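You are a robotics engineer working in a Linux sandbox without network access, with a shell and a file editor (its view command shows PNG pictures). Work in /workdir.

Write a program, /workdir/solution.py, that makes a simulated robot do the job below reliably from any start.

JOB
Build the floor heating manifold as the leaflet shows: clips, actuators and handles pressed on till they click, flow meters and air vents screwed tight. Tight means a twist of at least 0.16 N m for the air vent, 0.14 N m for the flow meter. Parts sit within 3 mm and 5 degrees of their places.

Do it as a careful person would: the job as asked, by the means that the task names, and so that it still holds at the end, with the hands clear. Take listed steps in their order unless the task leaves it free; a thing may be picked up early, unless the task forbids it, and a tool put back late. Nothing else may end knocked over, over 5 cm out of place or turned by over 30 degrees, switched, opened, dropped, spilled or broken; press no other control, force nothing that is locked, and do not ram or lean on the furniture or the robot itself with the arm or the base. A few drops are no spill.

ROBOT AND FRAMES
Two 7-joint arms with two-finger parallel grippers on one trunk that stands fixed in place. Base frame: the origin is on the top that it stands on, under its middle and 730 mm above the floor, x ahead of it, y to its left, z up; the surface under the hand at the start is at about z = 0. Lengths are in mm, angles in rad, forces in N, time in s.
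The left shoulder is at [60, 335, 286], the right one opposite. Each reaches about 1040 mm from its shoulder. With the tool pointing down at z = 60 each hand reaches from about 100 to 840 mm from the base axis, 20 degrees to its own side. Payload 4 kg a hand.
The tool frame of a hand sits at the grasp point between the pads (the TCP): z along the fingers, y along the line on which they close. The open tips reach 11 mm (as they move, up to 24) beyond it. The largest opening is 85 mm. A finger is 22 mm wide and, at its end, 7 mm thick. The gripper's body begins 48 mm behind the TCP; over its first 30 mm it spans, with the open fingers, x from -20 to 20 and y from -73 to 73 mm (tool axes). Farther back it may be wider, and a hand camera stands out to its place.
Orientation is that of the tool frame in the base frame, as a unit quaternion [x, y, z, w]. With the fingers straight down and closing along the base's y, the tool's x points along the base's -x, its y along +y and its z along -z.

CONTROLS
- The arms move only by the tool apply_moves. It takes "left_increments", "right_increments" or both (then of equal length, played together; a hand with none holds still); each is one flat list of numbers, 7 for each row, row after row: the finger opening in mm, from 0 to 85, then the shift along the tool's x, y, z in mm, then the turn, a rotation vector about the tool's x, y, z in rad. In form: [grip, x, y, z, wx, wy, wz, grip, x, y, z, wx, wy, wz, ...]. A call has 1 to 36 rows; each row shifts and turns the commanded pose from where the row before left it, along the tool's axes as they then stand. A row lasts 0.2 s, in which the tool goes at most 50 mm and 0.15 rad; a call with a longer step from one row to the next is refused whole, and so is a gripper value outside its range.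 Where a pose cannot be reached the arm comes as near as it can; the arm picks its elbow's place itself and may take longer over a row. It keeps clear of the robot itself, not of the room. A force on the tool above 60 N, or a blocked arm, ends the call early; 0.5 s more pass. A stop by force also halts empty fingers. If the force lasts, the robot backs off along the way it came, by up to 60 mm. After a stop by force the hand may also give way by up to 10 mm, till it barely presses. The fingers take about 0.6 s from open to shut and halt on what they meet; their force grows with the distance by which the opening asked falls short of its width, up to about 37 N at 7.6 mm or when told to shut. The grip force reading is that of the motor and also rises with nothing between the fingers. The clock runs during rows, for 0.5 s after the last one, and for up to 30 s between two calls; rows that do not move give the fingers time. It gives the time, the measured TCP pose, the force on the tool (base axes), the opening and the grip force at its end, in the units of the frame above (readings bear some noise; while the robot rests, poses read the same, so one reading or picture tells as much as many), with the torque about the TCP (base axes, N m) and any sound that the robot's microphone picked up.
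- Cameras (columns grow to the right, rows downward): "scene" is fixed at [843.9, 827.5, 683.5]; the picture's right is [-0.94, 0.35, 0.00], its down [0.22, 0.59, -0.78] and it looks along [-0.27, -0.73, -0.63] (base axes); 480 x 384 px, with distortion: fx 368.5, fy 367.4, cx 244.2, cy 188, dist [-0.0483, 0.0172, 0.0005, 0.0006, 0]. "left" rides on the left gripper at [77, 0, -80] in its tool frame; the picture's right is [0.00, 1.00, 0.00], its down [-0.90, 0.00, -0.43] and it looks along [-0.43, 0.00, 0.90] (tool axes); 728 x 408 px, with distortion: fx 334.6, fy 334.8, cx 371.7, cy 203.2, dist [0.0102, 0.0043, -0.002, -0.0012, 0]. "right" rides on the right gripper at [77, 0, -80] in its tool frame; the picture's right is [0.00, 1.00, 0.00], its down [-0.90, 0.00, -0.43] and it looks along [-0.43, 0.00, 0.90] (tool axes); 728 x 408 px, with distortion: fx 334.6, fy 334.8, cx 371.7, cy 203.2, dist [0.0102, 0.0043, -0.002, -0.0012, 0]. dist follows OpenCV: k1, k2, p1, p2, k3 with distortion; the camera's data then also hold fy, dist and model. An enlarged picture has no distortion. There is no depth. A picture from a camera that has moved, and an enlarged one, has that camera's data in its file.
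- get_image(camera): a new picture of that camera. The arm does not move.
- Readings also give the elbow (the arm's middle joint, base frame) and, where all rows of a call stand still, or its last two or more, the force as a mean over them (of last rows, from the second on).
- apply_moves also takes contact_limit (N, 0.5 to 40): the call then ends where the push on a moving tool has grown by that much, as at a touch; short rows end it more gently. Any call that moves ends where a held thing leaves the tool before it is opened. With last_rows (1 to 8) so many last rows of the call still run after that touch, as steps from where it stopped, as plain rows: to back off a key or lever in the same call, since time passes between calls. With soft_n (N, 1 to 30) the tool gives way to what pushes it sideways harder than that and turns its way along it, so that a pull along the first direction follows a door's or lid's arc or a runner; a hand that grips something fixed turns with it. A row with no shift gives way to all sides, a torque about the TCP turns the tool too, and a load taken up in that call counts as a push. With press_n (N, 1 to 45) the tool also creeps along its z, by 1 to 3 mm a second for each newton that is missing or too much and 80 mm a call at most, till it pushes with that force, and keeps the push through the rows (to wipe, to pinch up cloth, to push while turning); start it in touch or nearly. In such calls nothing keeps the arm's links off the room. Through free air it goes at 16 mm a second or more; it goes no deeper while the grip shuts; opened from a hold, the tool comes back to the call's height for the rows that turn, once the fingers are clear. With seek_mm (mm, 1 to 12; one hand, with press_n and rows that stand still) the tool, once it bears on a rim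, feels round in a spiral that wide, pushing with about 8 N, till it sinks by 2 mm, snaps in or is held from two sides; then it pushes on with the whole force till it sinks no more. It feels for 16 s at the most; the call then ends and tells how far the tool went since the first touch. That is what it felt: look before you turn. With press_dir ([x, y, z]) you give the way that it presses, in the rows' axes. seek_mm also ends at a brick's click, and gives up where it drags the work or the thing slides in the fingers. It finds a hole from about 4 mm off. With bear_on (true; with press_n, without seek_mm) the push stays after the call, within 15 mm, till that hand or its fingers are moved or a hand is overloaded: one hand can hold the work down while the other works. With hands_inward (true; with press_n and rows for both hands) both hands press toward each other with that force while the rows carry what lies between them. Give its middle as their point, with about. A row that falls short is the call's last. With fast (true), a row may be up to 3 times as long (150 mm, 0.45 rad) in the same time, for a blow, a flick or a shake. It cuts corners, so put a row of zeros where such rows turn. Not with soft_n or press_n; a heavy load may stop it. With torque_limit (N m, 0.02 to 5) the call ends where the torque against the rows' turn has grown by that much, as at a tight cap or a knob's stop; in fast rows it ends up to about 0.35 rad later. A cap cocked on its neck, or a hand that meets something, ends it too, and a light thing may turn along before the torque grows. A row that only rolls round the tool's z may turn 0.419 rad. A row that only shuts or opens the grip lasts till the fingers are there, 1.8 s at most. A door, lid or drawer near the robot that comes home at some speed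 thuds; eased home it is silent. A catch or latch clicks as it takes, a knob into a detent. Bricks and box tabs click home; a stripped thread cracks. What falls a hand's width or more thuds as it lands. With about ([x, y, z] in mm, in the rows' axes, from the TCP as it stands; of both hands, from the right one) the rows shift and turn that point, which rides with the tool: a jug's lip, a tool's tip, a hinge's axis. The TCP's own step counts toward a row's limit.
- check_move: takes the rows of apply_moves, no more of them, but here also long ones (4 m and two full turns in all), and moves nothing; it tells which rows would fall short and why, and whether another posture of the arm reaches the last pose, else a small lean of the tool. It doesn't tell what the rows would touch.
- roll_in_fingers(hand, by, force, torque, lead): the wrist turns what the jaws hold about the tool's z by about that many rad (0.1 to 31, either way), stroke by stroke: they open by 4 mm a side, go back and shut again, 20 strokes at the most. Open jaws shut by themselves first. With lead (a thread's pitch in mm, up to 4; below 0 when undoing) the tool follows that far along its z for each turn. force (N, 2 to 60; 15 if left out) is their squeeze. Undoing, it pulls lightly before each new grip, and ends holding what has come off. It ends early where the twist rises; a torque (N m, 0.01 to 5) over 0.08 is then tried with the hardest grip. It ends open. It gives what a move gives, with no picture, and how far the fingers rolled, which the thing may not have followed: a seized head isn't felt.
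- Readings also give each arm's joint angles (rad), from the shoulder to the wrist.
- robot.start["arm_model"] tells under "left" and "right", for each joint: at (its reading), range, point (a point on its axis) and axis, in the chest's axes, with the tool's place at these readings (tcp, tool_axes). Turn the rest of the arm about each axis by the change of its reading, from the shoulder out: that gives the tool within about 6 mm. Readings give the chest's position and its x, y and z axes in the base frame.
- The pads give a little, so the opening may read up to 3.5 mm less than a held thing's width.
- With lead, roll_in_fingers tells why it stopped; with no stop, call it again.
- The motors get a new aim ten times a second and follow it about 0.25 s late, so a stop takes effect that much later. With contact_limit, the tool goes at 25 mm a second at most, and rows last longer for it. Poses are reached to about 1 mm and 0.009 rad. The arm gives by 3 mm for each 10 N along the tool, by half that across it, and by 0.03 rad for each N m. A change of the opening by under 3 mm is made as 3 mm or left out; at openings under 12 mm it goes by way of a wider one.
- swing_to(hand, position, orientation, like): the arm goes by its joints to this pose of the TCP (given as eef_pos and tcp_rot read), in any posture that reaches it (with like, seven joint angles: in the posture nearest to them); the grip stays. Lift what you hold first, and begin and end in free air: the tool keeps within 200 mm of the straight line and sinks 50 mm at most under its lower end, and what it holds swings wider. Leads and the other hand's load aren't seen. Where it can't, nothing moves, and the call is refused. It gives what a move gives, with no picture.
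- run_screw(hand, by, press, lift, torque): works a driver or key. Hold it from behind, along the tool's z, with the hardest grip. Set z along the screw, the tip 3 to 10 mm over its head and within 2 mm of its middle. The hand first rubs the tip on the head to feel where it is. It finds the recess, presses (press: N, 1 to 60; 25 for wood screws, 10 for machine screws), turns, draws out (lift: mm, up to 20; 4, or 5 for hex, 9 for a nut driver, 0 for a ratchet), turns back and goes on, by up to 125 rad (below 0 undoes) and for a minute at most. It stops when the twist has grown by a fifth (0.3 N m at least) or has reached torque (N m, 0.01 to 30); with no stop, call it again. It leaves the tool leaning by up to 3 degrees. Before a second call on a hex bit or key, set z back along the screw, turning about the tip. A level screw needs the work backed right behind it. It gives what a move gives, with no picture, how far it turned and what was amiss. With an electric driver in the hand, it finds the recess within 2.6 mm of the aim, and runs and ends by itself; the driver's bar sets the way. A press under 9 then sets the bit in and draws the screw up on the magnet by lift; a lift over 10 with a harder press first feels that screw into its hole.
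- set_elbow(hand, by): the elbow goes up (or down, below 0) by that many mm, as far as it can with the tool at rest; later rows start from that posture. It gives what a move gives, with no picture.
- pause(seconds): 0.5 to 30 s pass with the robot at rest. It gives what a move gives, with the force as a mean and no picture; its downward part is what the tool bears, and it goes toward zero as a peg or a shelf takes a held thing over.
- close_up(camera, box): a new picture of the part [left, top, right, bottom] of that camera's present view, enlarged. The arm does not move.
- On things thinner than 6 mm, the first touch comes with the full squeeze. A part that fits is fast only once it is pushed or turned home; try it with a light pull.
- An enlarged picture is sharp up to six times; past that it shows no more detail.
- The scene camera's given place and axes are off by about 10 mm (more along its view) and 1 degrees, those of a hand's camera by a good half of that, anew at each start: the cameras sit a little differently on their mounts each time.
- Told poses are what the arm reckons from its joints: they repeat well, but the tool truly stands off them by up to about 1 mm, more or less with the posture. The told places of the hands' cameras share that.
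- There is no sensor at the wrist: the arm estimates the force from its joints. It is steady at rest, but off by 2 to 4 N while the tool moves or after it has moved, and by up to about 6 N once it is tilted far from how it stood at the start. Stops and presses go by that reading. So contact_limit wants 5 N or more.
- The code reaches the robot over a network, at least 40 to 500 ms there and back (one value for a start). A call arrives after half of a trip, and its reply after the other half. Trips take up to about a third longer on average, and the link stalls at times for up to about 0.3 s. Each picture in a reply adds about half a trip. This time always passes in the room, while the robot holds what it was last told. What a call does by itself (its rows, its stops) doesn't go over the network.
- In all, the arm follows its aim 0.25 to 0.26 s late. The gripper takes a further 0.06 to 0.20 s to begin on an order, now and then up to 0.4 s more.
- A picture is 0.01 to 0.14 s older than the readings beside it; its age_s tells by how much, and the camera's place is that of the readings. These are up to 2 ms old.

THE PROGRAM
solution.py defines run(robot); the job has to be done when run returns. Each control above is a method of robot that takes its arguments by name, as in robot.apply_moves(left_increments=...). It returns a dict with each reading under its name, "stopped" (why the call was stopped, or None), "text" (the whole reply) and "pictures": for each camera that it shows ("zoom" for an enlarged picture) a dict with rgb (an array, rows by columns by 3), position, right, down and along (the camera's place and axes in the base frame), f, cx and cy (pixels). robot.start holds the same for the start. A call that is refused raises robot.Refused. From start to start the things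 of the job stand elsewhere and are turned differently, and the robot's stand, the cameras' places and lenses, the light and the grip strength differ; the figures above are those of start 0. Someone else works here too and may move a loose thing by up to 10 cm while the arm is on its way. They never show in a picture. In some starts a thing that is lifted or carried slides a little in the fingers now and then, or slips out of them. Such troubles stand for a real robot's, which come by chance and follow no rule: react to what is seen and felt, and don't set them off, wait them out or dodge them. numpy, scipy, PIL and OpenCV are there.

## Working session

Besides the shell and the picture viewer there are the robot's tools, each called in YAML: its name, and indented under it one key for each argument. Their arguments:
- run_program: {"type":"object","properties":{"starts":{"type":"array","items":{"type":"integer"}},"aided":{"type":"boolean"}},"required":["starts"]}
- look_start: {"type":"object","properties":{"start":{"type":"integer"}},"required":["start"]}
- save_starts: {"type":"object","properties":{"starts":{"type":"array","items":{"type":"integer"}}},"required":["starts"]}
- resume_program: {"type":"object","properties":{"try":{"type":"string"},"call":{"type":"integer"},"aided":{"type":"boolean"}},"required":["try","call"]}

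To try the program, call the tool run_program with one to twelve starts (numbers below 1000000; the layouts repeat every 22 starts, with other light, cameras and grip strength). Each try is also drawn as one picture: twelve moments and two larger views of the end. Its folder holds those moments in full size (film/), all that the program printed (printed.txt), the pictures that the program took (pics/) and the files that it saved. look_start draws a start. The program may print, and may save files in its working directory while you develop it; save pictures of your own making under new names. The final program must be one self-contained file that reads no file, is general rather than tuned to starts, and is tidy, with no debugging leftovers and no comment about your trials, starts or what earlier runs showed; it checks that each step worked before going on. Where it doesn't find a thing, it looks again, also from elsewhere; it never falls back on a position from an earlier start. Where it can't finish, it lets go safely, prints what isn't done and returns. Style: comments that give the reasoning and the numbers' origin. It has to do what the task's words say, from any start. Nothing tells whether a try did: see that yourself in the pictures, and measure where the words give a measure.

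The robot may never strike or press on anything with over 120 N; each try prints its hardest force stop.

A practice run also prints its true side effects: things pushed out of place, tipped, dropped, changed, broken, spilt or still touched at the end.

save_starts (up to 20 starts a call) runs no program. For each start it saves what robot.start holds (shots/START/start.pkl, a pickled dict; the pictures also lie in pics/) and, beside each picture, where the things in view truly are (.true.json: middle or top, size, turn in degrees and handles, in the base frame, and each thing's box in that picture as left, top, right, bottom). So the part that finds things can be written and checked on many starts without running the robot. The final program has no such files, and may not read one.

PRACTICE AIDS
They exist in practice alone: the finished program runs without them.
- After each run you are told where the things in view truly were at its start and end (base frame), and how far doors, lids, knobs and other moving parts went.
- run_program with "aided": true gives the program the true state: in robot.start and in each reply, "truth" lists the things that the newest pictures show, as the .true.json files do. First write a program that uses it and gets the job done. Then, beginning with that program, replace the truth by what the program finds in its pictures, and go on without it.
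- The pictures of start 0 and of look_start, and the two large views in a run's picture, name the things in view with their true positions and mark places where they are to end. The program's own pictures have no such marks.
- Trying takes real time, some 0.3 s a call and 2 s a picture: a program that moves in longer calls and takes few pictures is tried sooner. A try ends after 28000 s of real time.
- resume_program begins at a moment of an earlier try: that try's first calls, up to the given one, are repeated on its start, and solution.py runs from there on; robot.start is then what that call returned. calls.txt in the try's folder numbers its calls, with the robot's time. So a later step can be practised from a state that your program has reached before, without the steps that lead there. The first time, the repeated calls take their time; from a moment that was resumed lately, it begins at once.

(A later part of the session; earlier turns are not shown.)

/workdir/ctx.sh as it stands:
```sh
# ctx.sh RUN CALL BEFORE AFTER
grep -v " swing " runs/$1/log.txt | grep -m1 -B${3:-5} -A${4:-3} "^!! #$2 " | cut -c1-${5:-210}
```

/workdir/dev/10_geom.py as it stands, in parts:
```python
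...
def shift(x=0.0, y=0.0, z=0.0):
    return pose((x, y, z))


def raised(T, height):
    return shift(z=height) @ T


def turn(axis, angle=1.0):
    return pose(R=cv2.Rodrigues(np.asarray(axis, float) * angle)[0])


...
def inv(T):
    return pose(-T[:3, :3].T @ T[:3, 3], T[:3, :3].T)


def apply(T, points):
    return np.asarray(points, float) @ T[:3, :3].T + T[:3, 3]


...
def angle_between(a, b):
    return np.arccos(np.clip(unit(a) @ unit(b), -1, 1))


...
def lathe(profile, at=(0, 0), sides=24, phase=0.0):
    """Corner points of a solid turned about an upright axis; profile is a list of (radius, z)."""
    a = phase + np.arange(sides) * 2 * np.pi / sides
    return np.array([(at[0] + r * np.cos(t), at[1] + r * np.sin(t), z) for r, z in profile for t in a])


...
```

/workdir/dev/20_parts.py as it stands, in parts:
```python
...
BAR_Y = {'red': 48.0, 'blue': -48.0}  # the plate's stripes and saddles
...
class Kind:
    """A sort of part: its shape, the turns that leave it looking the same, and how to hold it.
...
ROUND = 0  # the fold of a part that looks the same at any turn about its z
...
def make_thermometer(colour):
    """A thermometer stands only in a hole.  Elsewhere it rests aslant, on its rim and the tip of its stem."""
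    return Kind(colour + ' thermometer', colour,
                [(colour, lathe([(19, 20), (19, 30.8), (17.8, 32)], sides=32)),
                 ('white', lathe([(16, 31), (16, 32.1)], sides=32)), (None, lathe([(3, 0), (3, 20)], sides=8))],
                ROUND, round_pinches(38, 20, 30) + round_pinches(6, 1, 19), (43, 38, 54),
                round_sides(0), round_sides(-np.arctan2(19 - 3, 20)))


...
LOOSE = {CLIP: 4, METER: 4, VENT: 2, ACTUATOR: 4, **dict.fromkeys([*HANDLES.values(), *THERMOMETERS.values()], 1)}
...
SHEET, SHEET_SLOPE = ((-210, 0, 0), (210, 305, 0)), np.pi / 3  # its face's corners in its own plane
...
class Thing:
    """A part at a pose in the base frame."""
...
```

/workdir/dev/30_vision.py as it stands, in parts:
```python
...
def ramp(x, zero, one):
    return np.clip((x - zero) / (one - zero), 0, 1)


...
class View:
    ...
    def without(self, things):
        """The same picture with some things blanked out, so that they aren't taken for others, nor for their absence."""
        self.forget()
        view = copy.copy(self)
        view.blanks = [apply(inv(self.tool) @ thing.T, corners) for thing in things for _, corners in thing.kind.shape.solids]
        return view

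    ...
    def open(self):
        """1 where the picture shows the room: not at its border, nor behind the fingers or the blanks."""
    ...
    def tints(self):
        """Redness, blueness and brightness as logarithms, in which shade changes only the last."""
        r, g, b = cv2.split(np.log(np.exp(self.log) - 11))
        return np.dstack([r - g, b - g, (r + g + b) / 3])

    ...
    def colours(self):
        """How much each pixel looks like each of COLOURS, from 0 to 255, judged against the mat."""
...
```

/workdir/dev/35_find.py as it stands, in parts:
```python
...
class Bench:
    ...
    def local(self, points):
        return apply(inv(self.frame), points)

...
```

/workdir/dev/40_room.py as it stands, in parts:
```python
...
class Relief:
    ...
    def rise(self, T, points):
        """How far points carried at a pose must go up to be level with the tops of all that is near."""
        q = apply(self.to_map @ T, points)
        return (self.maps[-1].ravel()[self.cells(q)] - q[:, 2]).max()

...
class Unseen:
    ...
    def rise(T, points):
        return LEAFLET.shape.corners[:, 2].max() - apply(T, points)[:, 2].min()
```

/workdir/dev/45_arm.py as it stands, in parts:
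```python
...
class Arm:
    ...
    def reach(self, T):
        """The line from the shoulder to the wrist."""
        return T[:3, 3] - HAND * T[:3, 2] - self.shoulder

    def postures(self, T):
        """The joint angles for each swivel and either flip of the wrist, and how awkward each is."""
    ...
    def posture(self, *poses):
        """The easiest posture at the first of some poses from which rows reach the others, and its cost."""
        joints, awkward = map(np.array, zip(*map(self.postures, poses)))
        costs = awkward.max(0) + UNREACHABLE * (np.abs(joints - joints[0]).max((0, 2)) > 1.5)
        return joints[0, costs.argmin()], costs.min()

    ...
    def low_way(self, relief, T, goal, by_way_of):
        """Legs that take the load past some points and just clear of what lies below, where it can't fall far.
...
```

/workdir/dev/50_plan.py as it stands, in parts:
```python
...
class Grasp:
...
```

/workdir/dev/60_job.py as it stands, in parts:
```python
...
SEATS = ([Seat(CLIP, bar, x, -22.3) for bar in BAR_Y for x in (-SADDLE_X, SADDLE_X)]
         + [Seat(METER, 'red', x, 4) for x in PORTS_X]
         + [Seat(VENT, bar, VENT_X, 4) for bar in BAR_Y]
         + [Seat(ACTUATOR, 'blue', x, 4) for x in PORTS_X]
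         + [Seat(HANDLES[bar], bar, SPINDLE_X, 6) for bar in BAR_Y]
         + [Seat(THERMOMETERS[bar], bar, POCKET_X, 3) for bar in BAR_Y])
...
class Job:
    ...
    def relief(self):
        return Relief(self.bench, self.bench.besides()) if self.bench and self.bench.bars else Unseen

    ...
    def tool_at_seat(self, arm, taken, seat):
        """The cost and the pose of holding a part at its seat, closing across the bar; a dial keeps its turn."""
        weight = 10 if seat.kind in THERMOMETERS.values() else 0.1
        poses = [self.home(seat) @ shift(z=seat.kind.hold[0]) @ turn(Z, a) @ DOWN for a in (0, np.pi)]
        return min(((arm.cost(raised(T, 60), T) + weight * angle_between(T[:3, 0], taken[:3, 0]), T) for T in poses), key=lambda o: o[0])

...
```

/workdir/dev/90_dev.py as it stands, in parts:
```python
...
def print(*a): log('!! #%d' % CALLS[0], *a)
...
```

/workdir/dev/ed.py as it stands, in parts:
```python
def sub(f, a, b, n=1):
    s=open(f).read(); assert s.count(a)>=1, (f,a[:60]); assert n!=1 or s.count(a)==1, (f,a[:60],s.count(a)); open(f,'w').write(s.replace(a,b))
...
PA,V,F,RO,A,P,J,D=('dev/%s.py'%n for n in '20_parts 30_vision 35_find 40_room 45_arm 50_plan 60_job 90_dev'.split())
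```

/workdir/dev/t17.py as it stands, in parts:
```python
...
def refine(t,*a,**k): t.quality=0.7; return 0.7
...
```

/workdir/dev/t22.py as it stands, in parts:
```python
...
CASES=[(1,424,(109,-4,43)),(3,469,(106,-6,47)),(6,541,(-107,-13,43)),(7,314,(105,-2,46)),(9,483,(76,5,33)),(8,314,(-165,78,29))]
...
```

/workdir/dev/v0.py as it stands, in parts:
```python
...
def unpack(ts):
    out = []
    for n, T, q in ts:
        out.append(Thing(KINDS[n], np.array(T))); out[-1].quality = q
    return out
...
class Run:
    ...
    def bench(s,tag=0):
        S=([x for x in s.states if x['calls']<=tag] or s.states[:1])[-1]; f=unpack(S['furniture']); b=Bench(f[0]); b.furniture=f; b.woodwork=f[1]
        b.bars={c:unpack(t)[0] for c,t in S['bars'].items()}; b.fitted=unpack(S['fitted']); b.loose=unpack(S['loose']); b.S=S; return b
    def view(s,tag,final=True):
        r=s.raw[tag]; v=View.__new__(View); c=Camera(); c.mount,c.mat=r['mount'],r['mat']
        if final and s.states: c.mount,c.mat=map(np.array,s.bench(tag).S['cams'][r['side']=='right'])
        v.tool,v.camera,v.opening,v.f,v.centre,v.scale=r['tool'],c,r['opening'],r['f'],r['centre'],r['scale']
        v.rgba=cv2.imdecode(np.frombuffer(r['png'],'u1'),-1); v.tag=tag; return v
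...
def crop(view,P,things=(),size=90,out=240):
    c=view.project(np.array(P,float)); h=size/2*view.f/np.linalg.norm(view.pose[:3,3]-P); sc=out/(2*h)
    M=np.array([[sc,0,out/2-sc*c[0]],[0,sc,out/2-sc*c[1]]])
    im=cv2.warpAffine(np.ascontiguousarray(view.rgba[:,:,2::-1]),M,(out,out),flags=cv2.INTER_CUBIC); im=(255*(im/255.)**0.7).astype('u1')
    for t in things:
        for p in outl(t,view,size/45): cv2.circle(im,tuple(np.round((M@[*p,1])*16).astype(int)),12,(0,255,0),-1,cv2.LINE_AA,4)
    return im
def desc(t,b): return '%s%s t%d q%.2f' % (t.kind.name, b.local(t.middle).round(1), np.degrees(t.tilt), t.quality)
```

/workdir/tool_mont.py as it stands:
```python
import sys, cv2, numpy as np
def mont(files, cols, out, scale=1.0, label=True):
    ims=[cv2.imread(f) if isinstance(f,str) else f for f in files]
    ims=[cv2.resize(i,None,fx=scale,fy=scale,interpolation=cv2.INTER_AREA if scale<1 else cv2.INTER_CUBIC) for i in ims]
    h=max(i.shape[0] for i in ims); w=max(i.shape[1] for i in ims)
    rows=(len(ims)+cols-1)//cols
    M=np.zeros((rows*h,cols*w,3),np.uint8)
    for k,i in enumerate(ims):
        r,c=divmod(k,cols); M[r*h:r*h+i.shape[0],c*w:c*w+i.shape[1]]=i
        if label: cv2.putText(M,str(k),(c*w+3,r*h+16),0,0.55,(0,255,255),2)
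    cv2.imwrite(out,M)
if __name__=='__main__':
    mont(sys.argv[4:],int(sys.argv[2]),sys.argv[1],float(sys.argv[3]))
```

```bash
cd /workdir && cat > dev/t24.py <<'E'
exec(open('dev/v0.py').read())
ims=[]
for name,tags in (('025_start6',(270,291,312)),('025_start0',(286,305,325))):
    r=Run(name)
    for tag in tags:
        f=[f for f in r.fits if f['what']=='update' and abs(f['tags'][-1]-tag)<=1][-1]
        vs=[r.view(t) for t in f['tags']]; t=[t for t in unpack(f['things']) if 'thermo' in t.kind.name][0]
        print(name,tag,desc(t,r.bench(tag)))
        ims+=[crop(v,t.middle,[t],80,220) for v in vs]
cv2.imwrite('v/m1.png',np.vstack([np.hstack(ims[i:i+6]) for i in range(0,len(ims),6)]))
E
OMP_NUM_THREADS=1 python3 dev/t24.py
```

```text
025_start6 270 red thermometer[  19.3 -159.3   34. ] t90 q0.71
025_start6 291 red thermometer[-191.8 -170.    39.4] t132 q0.72
025_start6 312 red thermometer[-178.7 -160.7   34. ] t89 q0.63
025_start0 286 red thermometer[-191.5 -165.8   39.3] t131 q0.75
025_start0 305 red thermometer[-184.9 -160.    31.1] t180 q0.84
025_start0 325 red thermometer[-178.9 -161.3   34. ] t89 q0.67
```

View /workdir/v/m1.png

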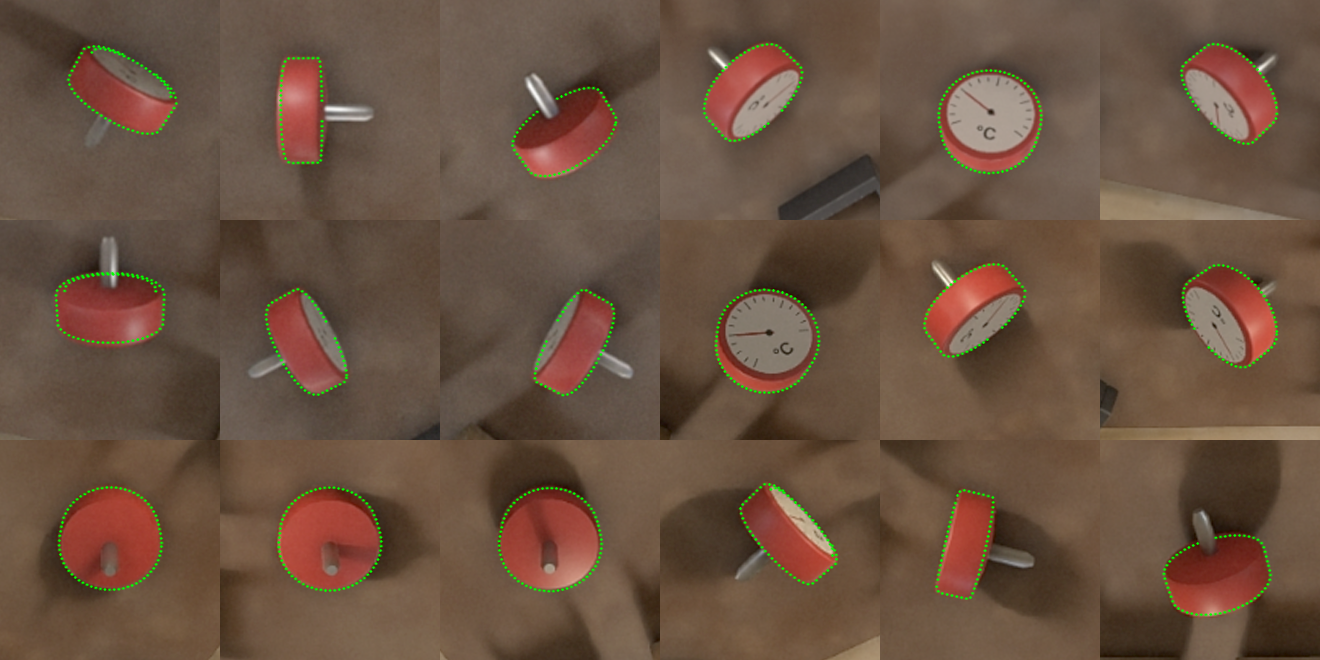

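```bash
cd /workdir && cat > dev/t25.py <<'E'
exec(open('dev/v0.py').read())
def mk(colour,face,stem):
    return Kind(colour + ' thermometer', colour,
                [(colour, lathe([(19, 20), (19, 30.8), (17.8, 32)], sides=32)),
                 (face, lathe([(16, 31), (16, 32.1)], sides=32)), (stem, lathe([(3, 0), (3, 20)], sides=8))],ROUND)
var=[('white',None),('grey',None),('white','grey'),('grey','grey')]
K={(c,v):mk(c,*v) for c in BAR_Y for v in var}
for k in K.values(): LOOSE[k]=1
flip=shift(z=26)@turn(X,np.pi)@shift(z=-26)
for s in range(10):
    r=Run('025_start%d'%s); last=None
    for f in r.fits:
        if f['what']!='update' or 'centre' not in f or len(f['tags'])!=3 or f['tags'][0]<100: continue
        for t in unpack(f['things']):
            if 'thermo' in t.kind.name and np.linalg.norm((t.middle-f['centre'])[:2])<60 and t.quality>0.5:
                vs=[r.view(x) for x in f['tags']]; out=''
                for v in var:
                    k=K[t.kind.colour,v]; a,b=Thing(k,t.T),Thing(k,t.T@flip)
                    out+='  | %.2f %.2f'%(refine(a,vs),refine(b,vs))
                print(s,f['tags'][-1],t.kind.colour[0],'t%3d'%np.degrees(t.tilt),out,flush=True)
E
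OMP_NUM_THREADS=1 python3 dev/t25.py | awk '{print}' | head -70
```

```text
0 110 r t  0   | 0.85 0.84  | 0.85 0.84  | 0.85 0.68  | 0.85 0.68
0 130 b t  0   | 0.87 0.83  | 0.87 0.83  | 0.87 0.67  | 0.87 0.67
0 205 r t 51   | 0.73 0.72  | 0.73 0.72  | 0.71 0.50  | 0.71 0.50
0 226 r t131   | 0.74 0.71  | 0.74 0.71  | 0.51 0.70  | 0.51 0.70
0 247 r t180   | 0.86 0.45  | 0.86 0.46  | 0.70 0.45  | 0.70 0.46
0 267 r t 90   | 0.65 0.62  | 0.65 0.63  | 0.62 0.39  | 0.62 0.40
0 286 r t131   | 0.75 0.74  | 0.75 0.76  | 0.51 0.72  | 0.51 0.74
0 305 r t180   | 0.84 0.42  | 0.84 0.42  | 0.70 0.42  | 0.70 0.42
0 325 r t 89   | 0.66 0.63  | 0.66 0.63  | 0.64 0.39  | 0.64 0.40
0 344 r t131   | 0.74 0.73  | 0.74 0.76  | 0.51 0.72  | 0.51 0.74
0 363 r t180   | 0.86 0.45  | 0.86 0.46  | 0.69 0.45  | 0.69 0.46
0 384 r t 94   | 0.69 0.60  | 0.74 0.61  | 0.63 0.46  | 0.67 0.45
0 404 r t 51   | 0.77 0.73  | 0.77 0.73  | 0.74 0.53  | 0.74 0.53
0 428 b t  0   | 0.90 0.87  | 0.90 0.87  | 0.90 0.71  | 0.90 0.71
1 147 r t  0   | 0.84 0.82  | 0.84 0.82  | 0.84 0.68  | 0.84 0.68
1 168 r t  0   | 0.83 0.85  | 0.83 0.85  | 0.83 0.70  | 0.83 0.70
1 191 b t  0   | 0.86 0.83  | 0.86 0.83  | 0.86 0.67  | 0.86 0.67
2 139 r t  0   | 0.85 0.87  | 0.85 0.87  | 0.85 0.71  | 0.85 0.71
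2 160 r t180   | 0.87 0.46  | 0.87 0.46  | 0.70 0.46  | 0.70 0.46
2 169 r t180   | 0.86 0.44  | 0.86 0.45  | 0.70 0.44  | 0.70 0.45
2 189 r t 95   | 0.74 0.62  | 0.74 0.63  | 0.62 0.43  | 0.62 0.46
2 208 r t 51   | 0.73 0.73  | 0.73 0.73  | 0.72 0.52  | 0.72 0.52
2 231 b t  0   | 0.89 0.86  | 0.89 0.86  | 0.89 0.68  | 0.89 0.68
2 252 b t122   | 0.70 0.77  | 0.70 0.76  | 0.48 0.74  | 0.48 0.74
2 278 b t180   | 0.91 0.49  | 0.91 0.57  | 0.81 0.49  | 0.81 0.57
2 298 b t 95   | 0.78 0.64  | 0.79 0.71  | 0.67 0.49  | 0.67 0.54
2 318 b t 51   | 0.77 0.76  | 0.75 0.76  | 0.75 0.55  | 0.74 0.55
3 130 r t  0   | 0.80 0.83  | 0.80 0.83  | 0.80 0.67  | 0.80 0.67
3 150 b t  0   | 0.84 0.80  | 0.83 0.80  | 0.84 0.64  | 0.83 0.64
3 347 r t  0   | 0.80 0.85  | 0.80 0.85  | 0.80 0.71  | 0.80 0.71
3 347 b t  0   | 0.83 0.80  | 0.84 0.80  | 0.83 0.65  | 0.84 0.65
3 372 b t  0   | 0.86 0.85  | 0.86 0.85  | 0.86 0.69  | 0.86 0.69
3 425 b t  0   | 0.87 0.86  | 0.87 0.86  | 0.87 0.71  | 0.87 0.71
4 128 r t  0   | 0.83 0.82  | 0.83 0.82  | 0.83 0.68  | 0.83 0.68
4 148 r t 46   | 0.71 0.70  | 0.71 0.70  | 0.67 0.49  | 0.67 0.49
4 175 r t 51   | 0.69 0.73  | 0.70 0.73  | 0.67 0.51  | 0.67 0.51
4 194 r t132   | 0.70 0.66  | 0.70 0.66  | 0.47 0.64  | 0.47 0.64
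4 213 r t 94   | 0.65 0.60  | 0.68 0.61  | 0.59 0.39  | 0.57 0.38
4 233 r t132   | 0.70 0.70  | 0.70 0.70  | 0.48 0.69  | 0.48 0.69
4 252 r t180   | 0.78 0.39  | 0.78 0.39  | 0.65 0.39  | 0.65 0.39
4 274 r t 95   | 0.75 0.59  | 0.73 0.60  | 0.66 0.37  | 0.65 0.39
4 294 r t 51   | 0.67 0.70  | 0.67 0.70  | 0.65 0.47  | 0.65 0.47
4 321 b t  0   | 0.86 0.82  | 0.86 0.82  | 0.86 0.67  | 0.86 0.67
5 111 r t  0   | 0.84 0.85  | 0.85 0.85  | 0.84 0.71  | 0.85 0.71
5 135 b t  0   | 0.87 0.84  | 0.87 0.84  | 0.87 0.69  | 0.87 0.69
6 177 r t  0   | 0.78 0.78  | 0.78 0.78  | 0.76 0.63  | 0.76 0.63
6 206 r t132   | 0.71 0.68  | 0.71 0.68  | 0.50 0.66  | 0.50 0.66
6 231 r t 89   | 0.61 0.61  | 0.69 0.61  | 0.41 0.59  | 0.41 0.61
6 250 r t180   | 0.87 0.43  | 0.87 0.43  | 0.71 0.43  | 0.71 0.43
6 270 r t 90   | 0.69 0.63  | 0.70 0.63  | 0.67 0.39  | 0.67 0.39
6 291 r t132   | 0.73 0.66  | 0.73 0.66  | 0.50 0.64  | 0.50 0.65
6 312 r t 89   | 0.63 0.61  | 0.64 0.71  | 0.42 0.61  | 0.42 0.69
6 332 r t180   | 0.83 0.42  | 0.83 0.42  | 0.69 0.42  | 0.69 0.42
6 353 r t 94   | 0.72 0.64  | 0.73 0.64  | 0.70 0.39  | 0.68 0.39
6 373 r t 51   | 0.76 0.71  | 0.76 0.71  | 0.70 0.48  | 0.70 0.48
6 393 r t180   | 0.84 0.42  | 0.84 0.42  | 0.69 0.42  | 0.69 0.42
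6 399 r t180   | 0.86 0.41  | 0.86 0.41  | 0.70 0.41  | 0.70 0.41
6 419 r t 96   | 0.67 0.56  | 0.67 0.57  | 0.61 0.37  | 0.61 0.37
6 439 r t 51   | 0.74 0.70  | 0.74 0.70  | 0.72 0.48  | 0.72 0.48
6 463 b t  0   | 0.86 0.83  | 0.86 0.83  | 0.86 0.67  | 0.86 0.67
6 483 b t  0   | 0.88 0.86  | 0.88 0.86  | 0.88 0.71  | 0.88 0.71
7 123 r t 51   | 0.69 0.64  | 0.69 0.64  | 0.69 0.46  | 0.69 0.46
7 151 r t 90   | 0.70 0.66  | 0.73 0.66  | 0.65 0.44  | 0.68 0.45
7 170 r t 51   | 0.78 0.77  | 0.78 0.77  | 0.75 0.54  | 0.75 0.54
7 197 b t  0   | 0.84 0.81  | 0.84 0.81  | 0.84 0.66  | 0.84 0.66
7 217 b t180   | 0.87 0.50  | 0.87 0.57  | 0.77 0.50  | 0.77 0.57
7 223 b t180   | 0.89 0.47  | 0.89 0.55  | 0.80 0.47  | 0.80 0.55
7 245 b t 90   | 0.76 0.64  | 0.75 0.70  | 0.69 0.47  | 0.69 0.50
7 264 b t 51   | 0.81 0.80  | 0.81 0.80  | 0.79 0.58  | 0.79 0.58
8 127 r t  0   | 0.85 0.82  | 0.85 0.82  | 0.85 0.67  | 0.85 0.67
```

```bash
cd /workdir && grep -h -B3 "went since" runs/02[45]_start*/log.txt | grep "went since\|high" | sed 's/.*seek_mm.: 3}//; s/F \[[^]]*\] Mz [^ ]* w//; s/the \(left\|right\) tool went since the first touch//; s/| stopped in row . (\(left\|right\) hand)//' | cut -c1-170 | paste - - | head -50
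```

```text
 [-193.2   49.6  113.1]  16.8 : [-2.1, -1.7, 0.3] : it sank and bears again, or is held from two sides; the commanded pose is now the measured one	 [ 73.4  49.1 134.4]  15.5 : [0.8, -1.6, -2.6] : it sank and bears again, or is held from two sides; the commanded pose is now the measured one
 [-194.1   46.3  113.3]  16.8 : [0.1, -2.6, 0.2] : it sank and bears again, or is held from two sides; the commanded pose is now the measured one	 [143.9  48.5 130.4]  29.6 : [0.3, -0.4, -0.1]
 [-194.5   46.4  117.8]  16.8 : [0.9, -1.3, 0.4] | hardest press of base, trunk or arm so far: 34 N : it sank and bears again, or is held from two sides; the commanded po	 [145.6 -48.8 127.9]  29.9 : [1.4, 1.3, -3.5] : it sank and bears again, or is held from two sides; the commanded pose is now the measured one
   high 11.8	 [-138.4   49.2  127.9]  38.4 : [-0.8, 4.0, -11.3] : it sank and bears again, or is held from two sides; the commanded pose is now the measured one
   high 22.0	 [-114.    44.1  103.6]  48.5 : [2.6, -3.3, -1.9]
   high 23.3	 [107.6 -53.  105.9]  48.4 : [3.2, -2.0, -0.7] : it sank and bears again, or is held from two sides; the commanded pose is now the measured one
   high 12.8	 [-106.1  -48.1   90.1]  48.4 : [1.0, 3.6, -6.2] : it sank and bears again, or is held from two sides; the commanded pose is now the measured one
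   high 5.6	 [-111.3  -47.4   89.2]  48.4 : [-2.2, 0.7, 0.7] : it sank and bears again, or is held from two sides; the commanded pose is now the measured one
   high 6.6	 [-106.6  -47.5   88.8]  48.4 : [2.2, 3.6, 0.3]
```

```bash
cd /workdir && sh ctx.sh 025_start0 736 45 0 200 | grep -v " hand "; echo ....; sh ctx.sh 025_start0 778 32 0 200 | grep -v " hand "
```

```text
!! #666 clip at -110 mm on the flow bar: there is no way to take the clip
== #667 fetch clip at -110 mm on the flow bar (cpu 239, pics 217, 2559 s, sim 1566)
  #673 update [-32.2  72.1] clip[-32.2  72.1  22.3] t26 q0.54; clip[-51.   84.5  55.7] t86 q0.50
  take r clip[-51.   84.5  55.7] t86 q0.50 w18/34 c5.4 lean -51 z 90.8
   #676 see clip q0.24 [-0.2 -2.   0. ] [-0.  -0.   6.2]
!! #676 clip at -110 mm on the flow bar: the clip is not where it was
== #677 fetch clip at -110 mm on the flow bar (cpu 247, pics 221, 2599 s, sim 1597)
  #684 update [-51.   84.5] 
  #690 update [-455.9 -238.9] clip[-456.6 -238.6    9. ] t90 q0.64; clip[-467.5 -169.3   21.1] t160 q0.67; blue handle[-360.3 -228.4   23.3] t88 q0.86
  take r clip[-456.6 -238.6    9. ] t90 q0.64 w48/64 c0.6 lean -4 z 26.8
   #694 see clip q0.70 [-0.3 -0.4 -0.1] [-0.   0.   0.2]
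   #696 apply r {} [-455.6 -237.7   27.4] F [ 1.5 -0.1  1.8] Mz -0.08 w 48.5 
  put [-358.4 -140.    41.8] lean -4 tilt 90
   low_way 29 top 59 []
   #701 apply r {'contact_limit': 5} [-358.4 -140.8   44.4] F [ 0.5 -0.9  2.8] Mz -0.06 w 48.5 STOP
  #710 update [-360.1 -140.8] clip[-360.7 -140.8   24. ] t90 q0.65; blue handle[-360.3 -228.5   23.5] t88 q0.86; red handle[-270.7 -125.9   23.5] t90 q0.82; actuator[-378.5  -40.    40. ] t0 q0.72
  take r clip[-360.7 -140.8   24. ] t90 q0.65 w48/64 c1.1 lean -40 z 42.3
   #713 see clip q0.83 [ 0.   0.4 -0.2] [-0.   0.   0.5]
   #715 apply r {} [-344.5 -141.5   43.7] F [1.9 0.4 0.5] Mz -0.34 w 48.5 
  put [-377.7 -144.7   44.3] lean 50 tilt 0
   low_way 71 top 54 []
   #720 apply r {'contact_limit': 5} [-381.3 -146.    50.7] F [-1.6 -3.4  3.3] Mz -0.29 w 48.5 
  take r clip[-359.  -139.8   26.3] t0 q0.55 w48/64 c0.3 lean 0 z 40.3
   #724 see clip q0.75 [-2.9 -1.7  0.2] [ 0.   0.  -0.5]
   #727 apply r {} [-362.3 -141.8   41.5] F [-0.7 -1.6  3.1] Mz -0.02 w 48.5 
== #727 mount clip at -110 mm on the flow bar (cpu 265, pics 235, 2761 s, sim 1715)
   low_way 94 top 140 [[-362.0, 48.0]]
   #731 local bar [0.4 0.  0. ]
   #733 apply r {'contact_limit': 5} [-110.7   46.9  105.7] F [0.9 0.9 5.1] Mz -0.09 w 48.5 STOP
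   high 22.0
   #734 apply r {'press_n': 6} [-110.8   47.2  106.1] F [1.5 0.4 5.3] Mz -0.14 w 48.5 
   #735 apply r {'press_n': 9, 'seek_mm': 3} [-114.    44.1  103.6] F [7.1 4.1 7.3] Mz -0.05 w 48.5 the right tool went since the first touch: [2.6, -3.3, -1.9]
   #736 apply r {'press_n': 2} [-115.7   45.2  104.5] F [6.4 2.3 5.2] Mz -0.07 w 48.5 
!! #736 clip at -110 mm on the flow bar: the clip does not find its seat
....
!! #736 clip at -110 mm on the flow bar: the clip does not find its seat
  put [-180.4 -159.8   44. ] lean 0 tilt 0
   low_way 48 top 141 []
   #741 apply r {'contact_limit': 5} [-179.9 -159.7   41.9] F [ 0.7 -0.2  4.5] Mz -0.06 w 48.5 STOP
== #743 fetch clip at -110 mm on the flow bar (cpu 267, pics 238, 2948 s, sim 1760)
  #750 update [-179.6 -159.9] clip[-178.3 -160.6   29. ] t0 q0.73; red handle[-271.1 -125.7   23.5] t89 q0.83; clip[-258.4 -218.5   24. ] t89 q0.60
  take r clip[-178.3 -160.6   29. ] t0 q0.73 w48/64 c0.3 lean 0 z 43.0
   #753 see clip q0.84 [-0.   0.2  0. ] [ 0. -0. -0.]
   #755 apply r {} [-177.9 -160.2   43.4] F [ 0.4 -2.3  3.2] Mz -0.05 w 48.5 
== #755 mount clip at -110 mm on the flow bar (cpu 270, pics 242, 3009 s, sim 1786)
   low_way 48 top 140 []
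   #757 apply r {} [-145.8  -51.6  169.3] F [-0.6 -0.6  0.6] Mz 0.03 w 48.5 stops so far: 1 | stopped in row 15 (right hand): the arm was blocked; the commanded pose is now the measured one
!! #757 clip at -110 mm on the flow bar: a move was stopped: stopped in row 15 (right hand): the arm was blocked; the commanded pose is now the measured one
  put [-179.8 -160.1   43.4] lean 0 tilt 0
   low_way 32 top 156 []
   #762 apply r {'contact_limit': 5} [-179.4 -160.3   43.4] F [-0.3 -3.4  2.8] Mz -0.01 w 48.5 STOP
== #764 fetch clip at -110 mm on the flow bar (cpu 271, pics 243, 3064 s, sim 1802)
  #771 update [-179.7 -160.1] clip[-179.4 -160.3   29. ] t0 q0.72; red handle[-271.1 -125.7   23.5] t90 q0.83; clip[-258.5 -218.5   24. ] t90 q0.59
  take r clip[-179.4 -160.3   29. ] t0 q0.72 w48/64 c0.3 lean 0 z 43.0
   #774 see clip q0.85 [0.1 0.4 0. ] [-0. -0. -0.]
   #776 apply r {} [-179.9 -159.8   42.8] F [ 0.5 -0.8  0.7] Mz -0.05 w 48.5 stops so far: 1
== #776 mount clip at -110 mm on the flow bar (cpu 274, pics 247, 3123 s, sim 1829)
   low_way 48 top 140 []
   #778 apply r {} [-146.7  -53.9  166. ] F [ 0.7 -2.9  0.3] Mz -0.04 w 48.5 stops so far: 2 | stopped in row 14 (right hand): the arm was blocked; the commanded pose is now the measured one
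!! #778 clip at -110 mm on the flow bar: a move was stopped: stopped in row 14 (right hand): the arm was blocked; the commanded pose is now the measured one
```

```bash
cd /workdir && ls runs/025_start0; sed -n '756,760p' runs/025_start0/calls.txt | cut -c1-600; tail -12 runs/025_start0/printed.txt | cut -c1-300; grep -h "blocked" runs/0[12]*/log.txt | cut -c1-200 | head -20
```

```text
calls.txt
film
film.png
fits.pkl
log.txt
pics
printed.txt
solution.py
states.txt
views.pkl
756 1787.6 s apply_moves
757 1791.0 s apply_moves
758 1791.8 s apply_moves
759 1794.8 s apply_moves
760 1794.9 s close_up
   #757 apply r {} [-145.8  -51.6  169.3] F [-0.6 -0.6  0.6] Mz 0.03 w 48.5 stops so far: 1 | stopped in row 15 (right hand): the arm was blocked; the commanded pose is now the measured one
!! #757 clip at -110 mm on the flow bar: a move was stopped: stopped in row 15 (right hand): the arm was blocked; the commanded pose is now the measured one
   #778 apply r {} [-146.7  -53.9  166. ] F [ 0.7 -2.9  0.3] Mz -0.04 w 48.5 stops so far: 2 | stopped in row 14 (right hand): the arm was blocked; the commanded pose is now the measured one
!! #778 clip at -110 mm on the flow bar: a move was stopped: stopped in row 14 (right hand): the arm was blocked; the commanded pose is now the measured one
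```

```bash
cd /workdir && cat > dev/t26.py <<'E'
exec(open('dev/v0.py').read())
r=Run('025_start0'); b=r.bench(755); S=b.S
class R: 
    start={f'{s}_{n}':v for s in ('left','right') for n,v in dict({'eef_pos':[0,0,0],'tcp_rot':[0,1,0,0],'joint angles':[0]*7,'contact_force':[0]*3,'ft_torque':[0]*3,'opening':48}).items()}
j=Job(R); j.bench=b; a=j.arms[1]; a.to_leaflet=inv(b.furniture[-1].T@turn(X,SHEET_SLOPE))
T=r.raw[753]['tool']; a.aim=a.tool=raised(T,43.4-T[2,3]); l=S['loads'][1]; a.load=unpack(l[0])[0]; a.grasp=Grasp(np.array(l[1][0]),*l[1][1:])
a.joints=a.posture(a.aim)[0]; print(a.joints, a.aim[:3,3])
seat=SEATS[0]; G=j.tool_at_seat(a,a.aim,seat)[1]; rel=j.relief(); top=raised(G,max(rel.rise(G,a.points)+14,30)); goal,c=a.posture(top,G); print(goal,c,top[:3,3])
legs=a.low_way(rel,top,goal,[])
for W in legs[1][::3]:
    q,c=a.posture(W); print(b.local(W[:3,3]).round(),q.round(2),round(c,1),np.degrees(angle_between(W[:3,2],-Z)).round(), round(np.linalg.norm(a.reach(W))))
print(r.raw[760]['tool'], a.postures(r.raw[760]['tool'])[0].round(2))
E
OMP_NUM_THREADS=1 python3 dev/t26.py
```

```text
[ 0.23  0.96 -0.32  1.24  0.31  0.99  0.45] [ 613.2 -110.3   43.4]
[ 0.39  0.58 -0.47  1.75  0.31  0.89  0.58] 0.04471975511965977 [405.45 -41.7  132.26]
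[-179. -160.   75.] [ 0.23  0.92 -0.33  1.22  0.3   1.05  0.46] 0.0 0.0 606
[-175. -147.   87.] [ 0.23  0.88 -0.34  1.26  0.29  1.05  0.48] 0.0 0.0 597
[-170. -134.   99.] [ 0.23  0.85 -0.34  1.3   0.29  1.05  0.49] 0.0 0.0 590
[-166. -121.  111.] [ 0.24  0.81 -0.35  1.33  0.28  1.05  0.51] 0.0 1.0 583
[-162. -108.  123.] [ 0.24  0.78 -0.37  1.36  0.28  1.06  0.52] 0.0 1.0 576
[-158.  -95.  135.] [ 0.25  0.74 -0.38  1.39  0.27  1.06  0.54] 0.0 1.0 570
[-153.  -82.  139.] [ 0.26  0.72 -0.39  1.42  0.27  1.06  0.55] 0.0 1.0 561
[-149.  -69.  139.] [ 0.26  0.7  -0.39  1.46  0.27  1.04  0.56] 0.0 1.0 552
[-145.  -56.  139.] [ 0.27  0.68 -0.4   1.5   0.27  1.02  0.57] 0.0 1.0 544
[-140.  -43.  140.] [ 0.28  0.67 -0.41  1.53  0.28  1.    0.57] 0.0 1.0 535
[-136.  -30.  140.] [ 0.29  0.65 -0.42  1.56  0.28  0.99  0.58] 0.0 1.0 527
[-132.  -17.  144.] [ 0.3   0.63 -0.43  1.59  0.28  0.98  0.59] 0.0 1.0 520
[-127.   -4.  154.] [ 0.31  0.6  -0.45  1.61  0.28  1.    0.6 ] 0.0 1.0 516
[-123.    9.  154.] [ 0.33  0.58 -0.45  1.64  0.28  0.98  0.6 ] 0.0 1.0 508
[-119.   22.  154.] [ 0.34  0.57 -0.46  1.67  0.28  0.97  0.6 ] 0.0 1.0 501
[-114.   35.  154.] [ 0.36  0.56 -0.47  1.69  0.29  0.96  0.6 ] 0.0 0.0 494
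[-110.   48.  150.] [ 0.38  0.55 -0.48  1.72  0.3   0.94  0.6 ] 0.0 0.0 486
[[   0.5     0.86   -0.    613.8 ]
 [   0.86   -0.5     0.   -111.4 ]
 [   0.     -0.01   -1.     68.6 ]
 [   0.      0.      0.      1.  ]] [[ 0.78  1.08  0.92  1.22 -0.84  1.23  1.18]
 [ 0.68  0.99  0.63  1.22 -0.59  1.11  1.04]
 [ 0.54  0.93  0.33  1.22 -0.31  1.04  0.86]
 [ 0.38  0.91  0.    1.22 -0.01  1.01  0.67]
 [ 0.22  0.93 -0.33  1.22  0.3   1.04  0.47]
 [ 0.08  0.99 -0.63  1.22  0.58  1.11  0.29]
 [-0.02  1.08 -0.92  1.22  0.83  1.22  0.15]
 [-0.09  1.19 -1.18  1.22  1.06  1.36  0.05]
 [ 0.78  1.08  0.92  1.22  2.3  -1.23 -1.96]
 [ 0.68  0.99  0.63  1.22  2.55 -1.11 -2.1 ]
 [ 0.54  0.93  0.33  1.22  2.83 -1.04 -2.28]
 [ 0.38  0.91  0.    1.22  3.14 -1.01 -2.48]
 [ 0.22  0.93 -0.33  1.22 -2.85 -1.04 -2.67]
 [ 0.08  0.99 -0.63  1.22 -2.56 -1.11 -2.85]
 [-0.02  1.08 -0.92  1.22 -2.31 -1.22 -2.99]
 [-0.09  1.19 -1.18  1.22 -2.08 -1.36 -3.1 ]]
```

```bash
cd /workdir && ls runs/025_start0/film; ls runs/025_start0/pics | tail -42 | head -30 | tr '\n' ' '; cat runs/025_start0/printed.txt | head; cat show.py
```

```text
00_0s.png
01_59s.png
02_132s.png
03_225s.png
04_343s.png
05_487s.png
06_758s.png
07_1003s.png
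08_1251s.png
09_1520s.png
10_1777s.png
11_2024s.png
867_right.json 867_right.png 869_right.json 869_right.png 871_right.json 871_right.png 873_right.json 873_right.png 875_right.json 875_right.png 877_right.json 877_right.png 879_right.json 879_right.png 881_right.json 881_right.png 883_right.json 883_right.png 885_right.json 885_right.png 887_right.json 887_right.png 890_zoom.json 890_zoom.png 895_zoom.json 895_zoom.png 902_right.json 902_right.png 904_right.json 904_right.png """show.py RUN scale cols tag... : views with their fits"""
exec(open('dev/v0.py').read())
r=Run(sys.argv[1]); ims=[]
for tag in map(int,sys.argv[4:]):
    try:
        vs,ts,f=r.fit(tag); ims+=[draw(v,ts,2.5) for v in vs if v.tag==tag or (f['what']=='update' and tag==f['tags'][-1])]
    except IndexError: ims.append(draw(r.view(tag),[]))
mont(ims,int(sys.argv[3]),'v/m1.png',float(sys.argv[2]))
```

```bash
cd /workdir && OMP_NUM_THREADS=1 python3 show.py 025_start0 0.9 2 730 731 739 760
```

```text
(no output)
```

View /workdir/v/m1.png

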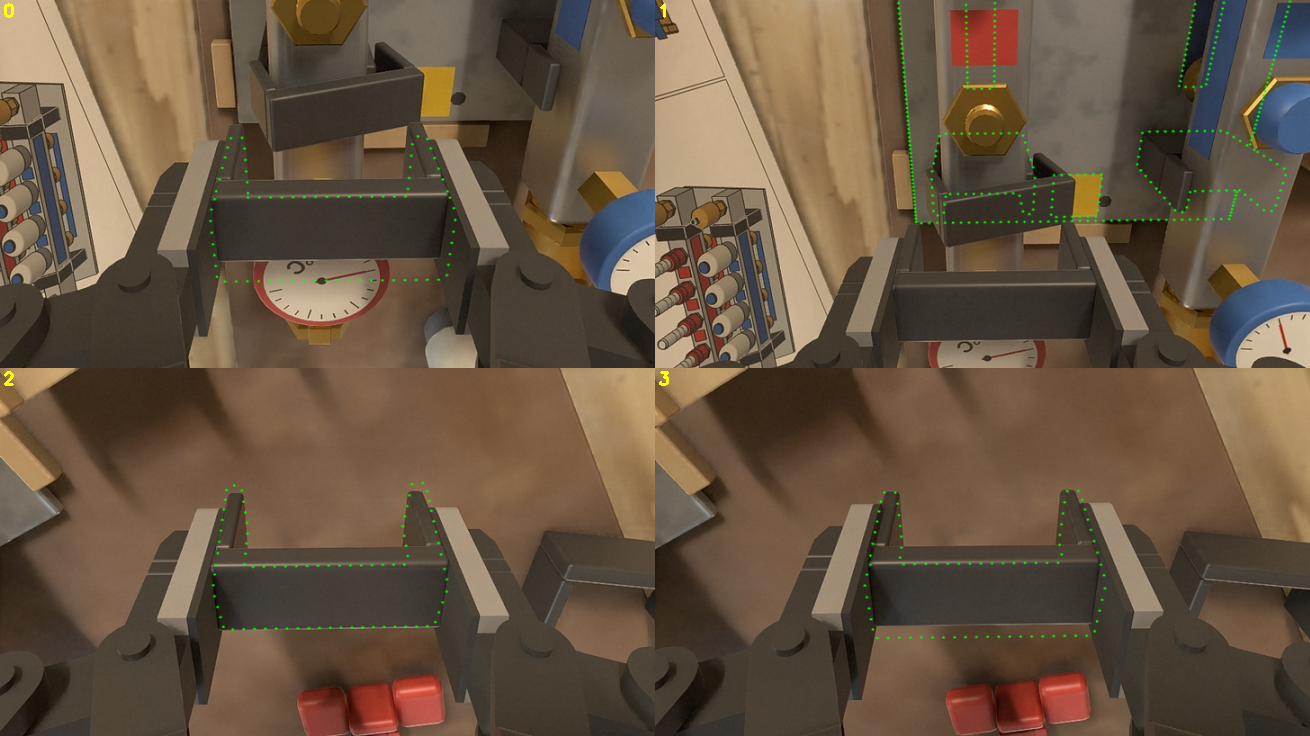

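View /workdir/runs/025_start0/film/10_1777s.png

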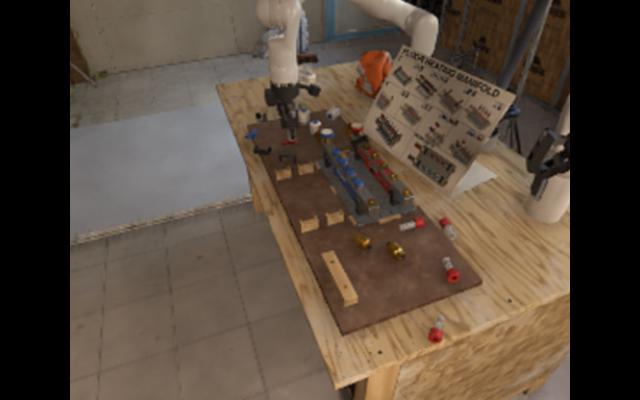

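```bash
cd /workdir && grep "^!!" runs/024_start*/log.txt | cut -c6-175; grep -c "slipped" runs/019_start*/log.txt | tr '\n' ' '
```

```text
024_start11/log.txt:!! #453 air vent at 145 mm on the flow bar: the air vent is not where it was
024_start13/log.txt:!! #516 air vent at 145 mm on the flow bar: the air vent does not find its seat
024_start13/log.txt:!! #611 actuator at 75 mm on the return bar: the actuator is not where it was
024_start14/log.txt:!! #208 clip at -110 mm on the return bar: the clip does not click
024_start16/log.txt:!! #238 clip at 110 mm on the return bar: the clip slipped out of the fingers
024_start16/log.txt:!! #391 flow meter at 25 mm on the flow bar: the flow meter slipped out of the fingers
024_start16/log.txt:!! #644 actuator at 25 mm on the return bar: the actuator slipped out of the fingers
024_start16/log.txt:!! #747 actuator at -75 mm on the return bar: the actuator slipped out of the fingers
024_start17/log.txt:!! #259 clip at 110 mm on the return bar: the clip has shifted in the fingers
024_start17/log.txt:!! #260 clip at 110 mm on the return bar: the clip slipped out of the fingers
024_start17/log.txt:!! #504 air vent at 145 mm on the return bar: there is no free way
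024_start18/log.txt:!! #195 clip at 110 mm on the flow bar: the clip has shifted in the fingers
024_start18/log.txt:!! #196 clip at 110 mm on the flow bar: the clip slipped out of the fingers
024_start18/log.txt:!! #545 air vent at 145 mm on the return bar: the air vent slipped out of the fingers
024_start18/log.txt:!! #698 actuator at -25 mm on the return bar: the actuator has shifted in the fingers
024_start18/log.txt:!! #699 actuator at -25 mm on the return bar: the actuator slipped out of the fingers
024_start18/log.txt:!! #719 actuator at -25 mm on the return bar: the actuator slipped out of the fingers
024_start18/log.txt:!! #746 actuator at -25 mm on the return bar: the actuator slipped out of the fingers
024_start18/log.txt:!! #761 actuator at -25 mm on the return bar: the actuator has shifted in the fingers
024_start18/log.txt:!! #762 actuator at -25 mm on the return bar: the actuator slipped out of the fingers
024_start19/log.txt:!! #263 flow meter at 75 mm on the flow bar: the flow meter slipped out of the fingers
024_start19/log.txt:!! #500 air vent at 145 mm on the flow bar: the air vent slipped out of the fingers
024_start19/log.txt:!! #572 air vent at 145 mm on the return bar: the air vent slipped out of the fingers
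024_start19/log.txt:!! #680 air vent at 145 mm on the return bar: no air vent is to be found
024_start19/log.txt:!! #780 air vent at 145 mm on the return bar: no air vent is to be found
024_start19/log.txt:!! #880 air vent at 145 mm on the return bar: no air vent is to be found
024_start19/log.txt:!! #980 air vent at 145 mm on the return bar: no air vent is to be found
024_start19/log.txt:!! #1080 air vent at 145 mm on the return bar: no air vent is to be found
024_start19/log.txt:!! #1180 air vent at 145 mm on the return bar: no air vent is to be found
024_start19/log.txt:!! #1180 GAVE UP air vent at 145 mm on the return bar: gave up
runs/019_start0/log.txt:1 runs/019_start1/log.txt:0 runs/019_start2/log.txt:0 runs/019_start3/log.txt:0 runs/019_start4/log.txt:0 runs/019_start5/log.txt:0 runs/019_start6/log.txt:1 runs/019_start7/log.txt:0 runs/019_start8/log.txt:1 runs/019_start9/log.txt:2 
```

```bash
cd /workdir && cat dev/t22.py; echo; cat dev/t23.py; cat dev/ed.py
```

```text
# crops round true places in the look after a drop
exec(open('dev/v0.py').read())
CASES=[(1,424,(109,-4,43)),(3,469,(106,-6,47)),(6,541,(-107,-13,43)),(7,314,(105,-2,46)),(9,483,(76,5,33)),(8,314,(-165,78,29))]
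if __name__=='__main__':
    ims=[]
    for s,tag,p in CASES:
        r=Run('025_start%d'%s); b=r.bench(tag); f=[f for f in r.fits if f['what']=='update' and f['tags'][-1]==tag][0]
        ims+=[crop(r.view(t),apply(b.frame,p),(),150,250) for t in f['tags']]
    mont(ims,6,'v/m1.png',1)

exec(open('dev/t22.py').read().split("if __name__")[0])
ims=[]
for s,tag,p in CASES[:5]:
    r=Run('025_start%d'%s); b=r.bench(tag); f=[f for f in r.fits if f['what']=='update' and f['tags'][-1]==tag][0]
    for t in f['tags']:
        v=r.view(t).without([*b.bars.values(),*b.fitted]); y=v.tints()[...,2]-v.camera.mat[2]
        P=apply(b.frame,[(x,yy,19) for x in range(-145,150,5) for yy in range(-28,30,4)]); yy=sample(y,v.project(P))[v.sees(P)]
        c=v.project(apply(b.frame,p)).astype(int); w=y[c[1]-25:c[1]+25,c[0]-25:c[0]+25]
        print(s,t,'plate',np.percentile(yy,[10,30,50,90]).round(2),'near clip',np.percentile(w,[5,15,30]).round(2))
        v2=copy.copy(v); g=(np.clip((y+1)*128,0,255)).astype('u1'); v2.rgba=np.dstack([g,g,np.maximum(g,v.colours[4]),g])*v.open[...,None]
        ims.append(crop(v2,apply(b.frame,p),(),150,250))
mont(ims,6,'v/m1.png',1)
def sub(f, a, b, n=1):
    s=open(f).read(); assert s.count(a)>=1, (f,a[:60]); assert n!=1 or s.count(a)==1, (f,a[:60],s.count(a)); open(f,'w').write(s.replace(a,b))
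def between(f, a, b, new):
    s=open(f).read(); i=s.index(a); j=s.index(b,i) if b else len(s); open(f,'w').write(s[:i]+new+s[j:])
PA,V,F,RO,A,P,J,D=('dev/%s.py'%n for n in '20_parts 30_vision 35_find 40_room 45_arm 50_plan 60_job 90_dev'.split())
```

```bash
cd /workdir && python3 - <<'E'
exec(open('dev/ed.py').read())
sub(PA,"(None, lathe([(3, 0), (3, 20)], sides=8))],","('grey', lathe([(3, 0), (3, 20)], sides=8))],")
E
cat > dev/t23.py <<'E'
exec(open('dev/t22.py').read().split("if __name__")[0])
ims=[]
for s,tag,p in CASES[:5]:
    r=Run('025_start%d'%s); b=r.bench(tag); f=[f for f in r.fits if f['what']=='update' and f['tags'][-1]==tag][0]
    row=[];row2=[]
    for t in f['tags']:
        v=r.view(t).without([*b.bars.values(),*b.fitted]); y=v.tints()[...,2]
        k=2*int(12*v.scale)+1
        hat=cv2.morphologyEx(y,cv2.MORPH_BLACKHAT,np.ones((k,k)))
        v2=copy.copy(v); g=(255*ramp(hat,0.2,0.6)*v.colours[3]/255).astype('u1'); v2.rgba=np.dstack([g,g,g,g])*v.open[...,None]+(1-v.open[...,None])*np.array([0,0,90,0],'u1')
        row.append(crop(v,apply(b.frame,p),(),150,210)); row2.append(crop(v2,apply(b.frame,p),(),150,210))
    ims+=row+row2
mont(ims,6,'v/m1.png',1)
E
OMP_NUM_THREADS=1 python3 dev/t23.py
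```

```text
(no output)
```

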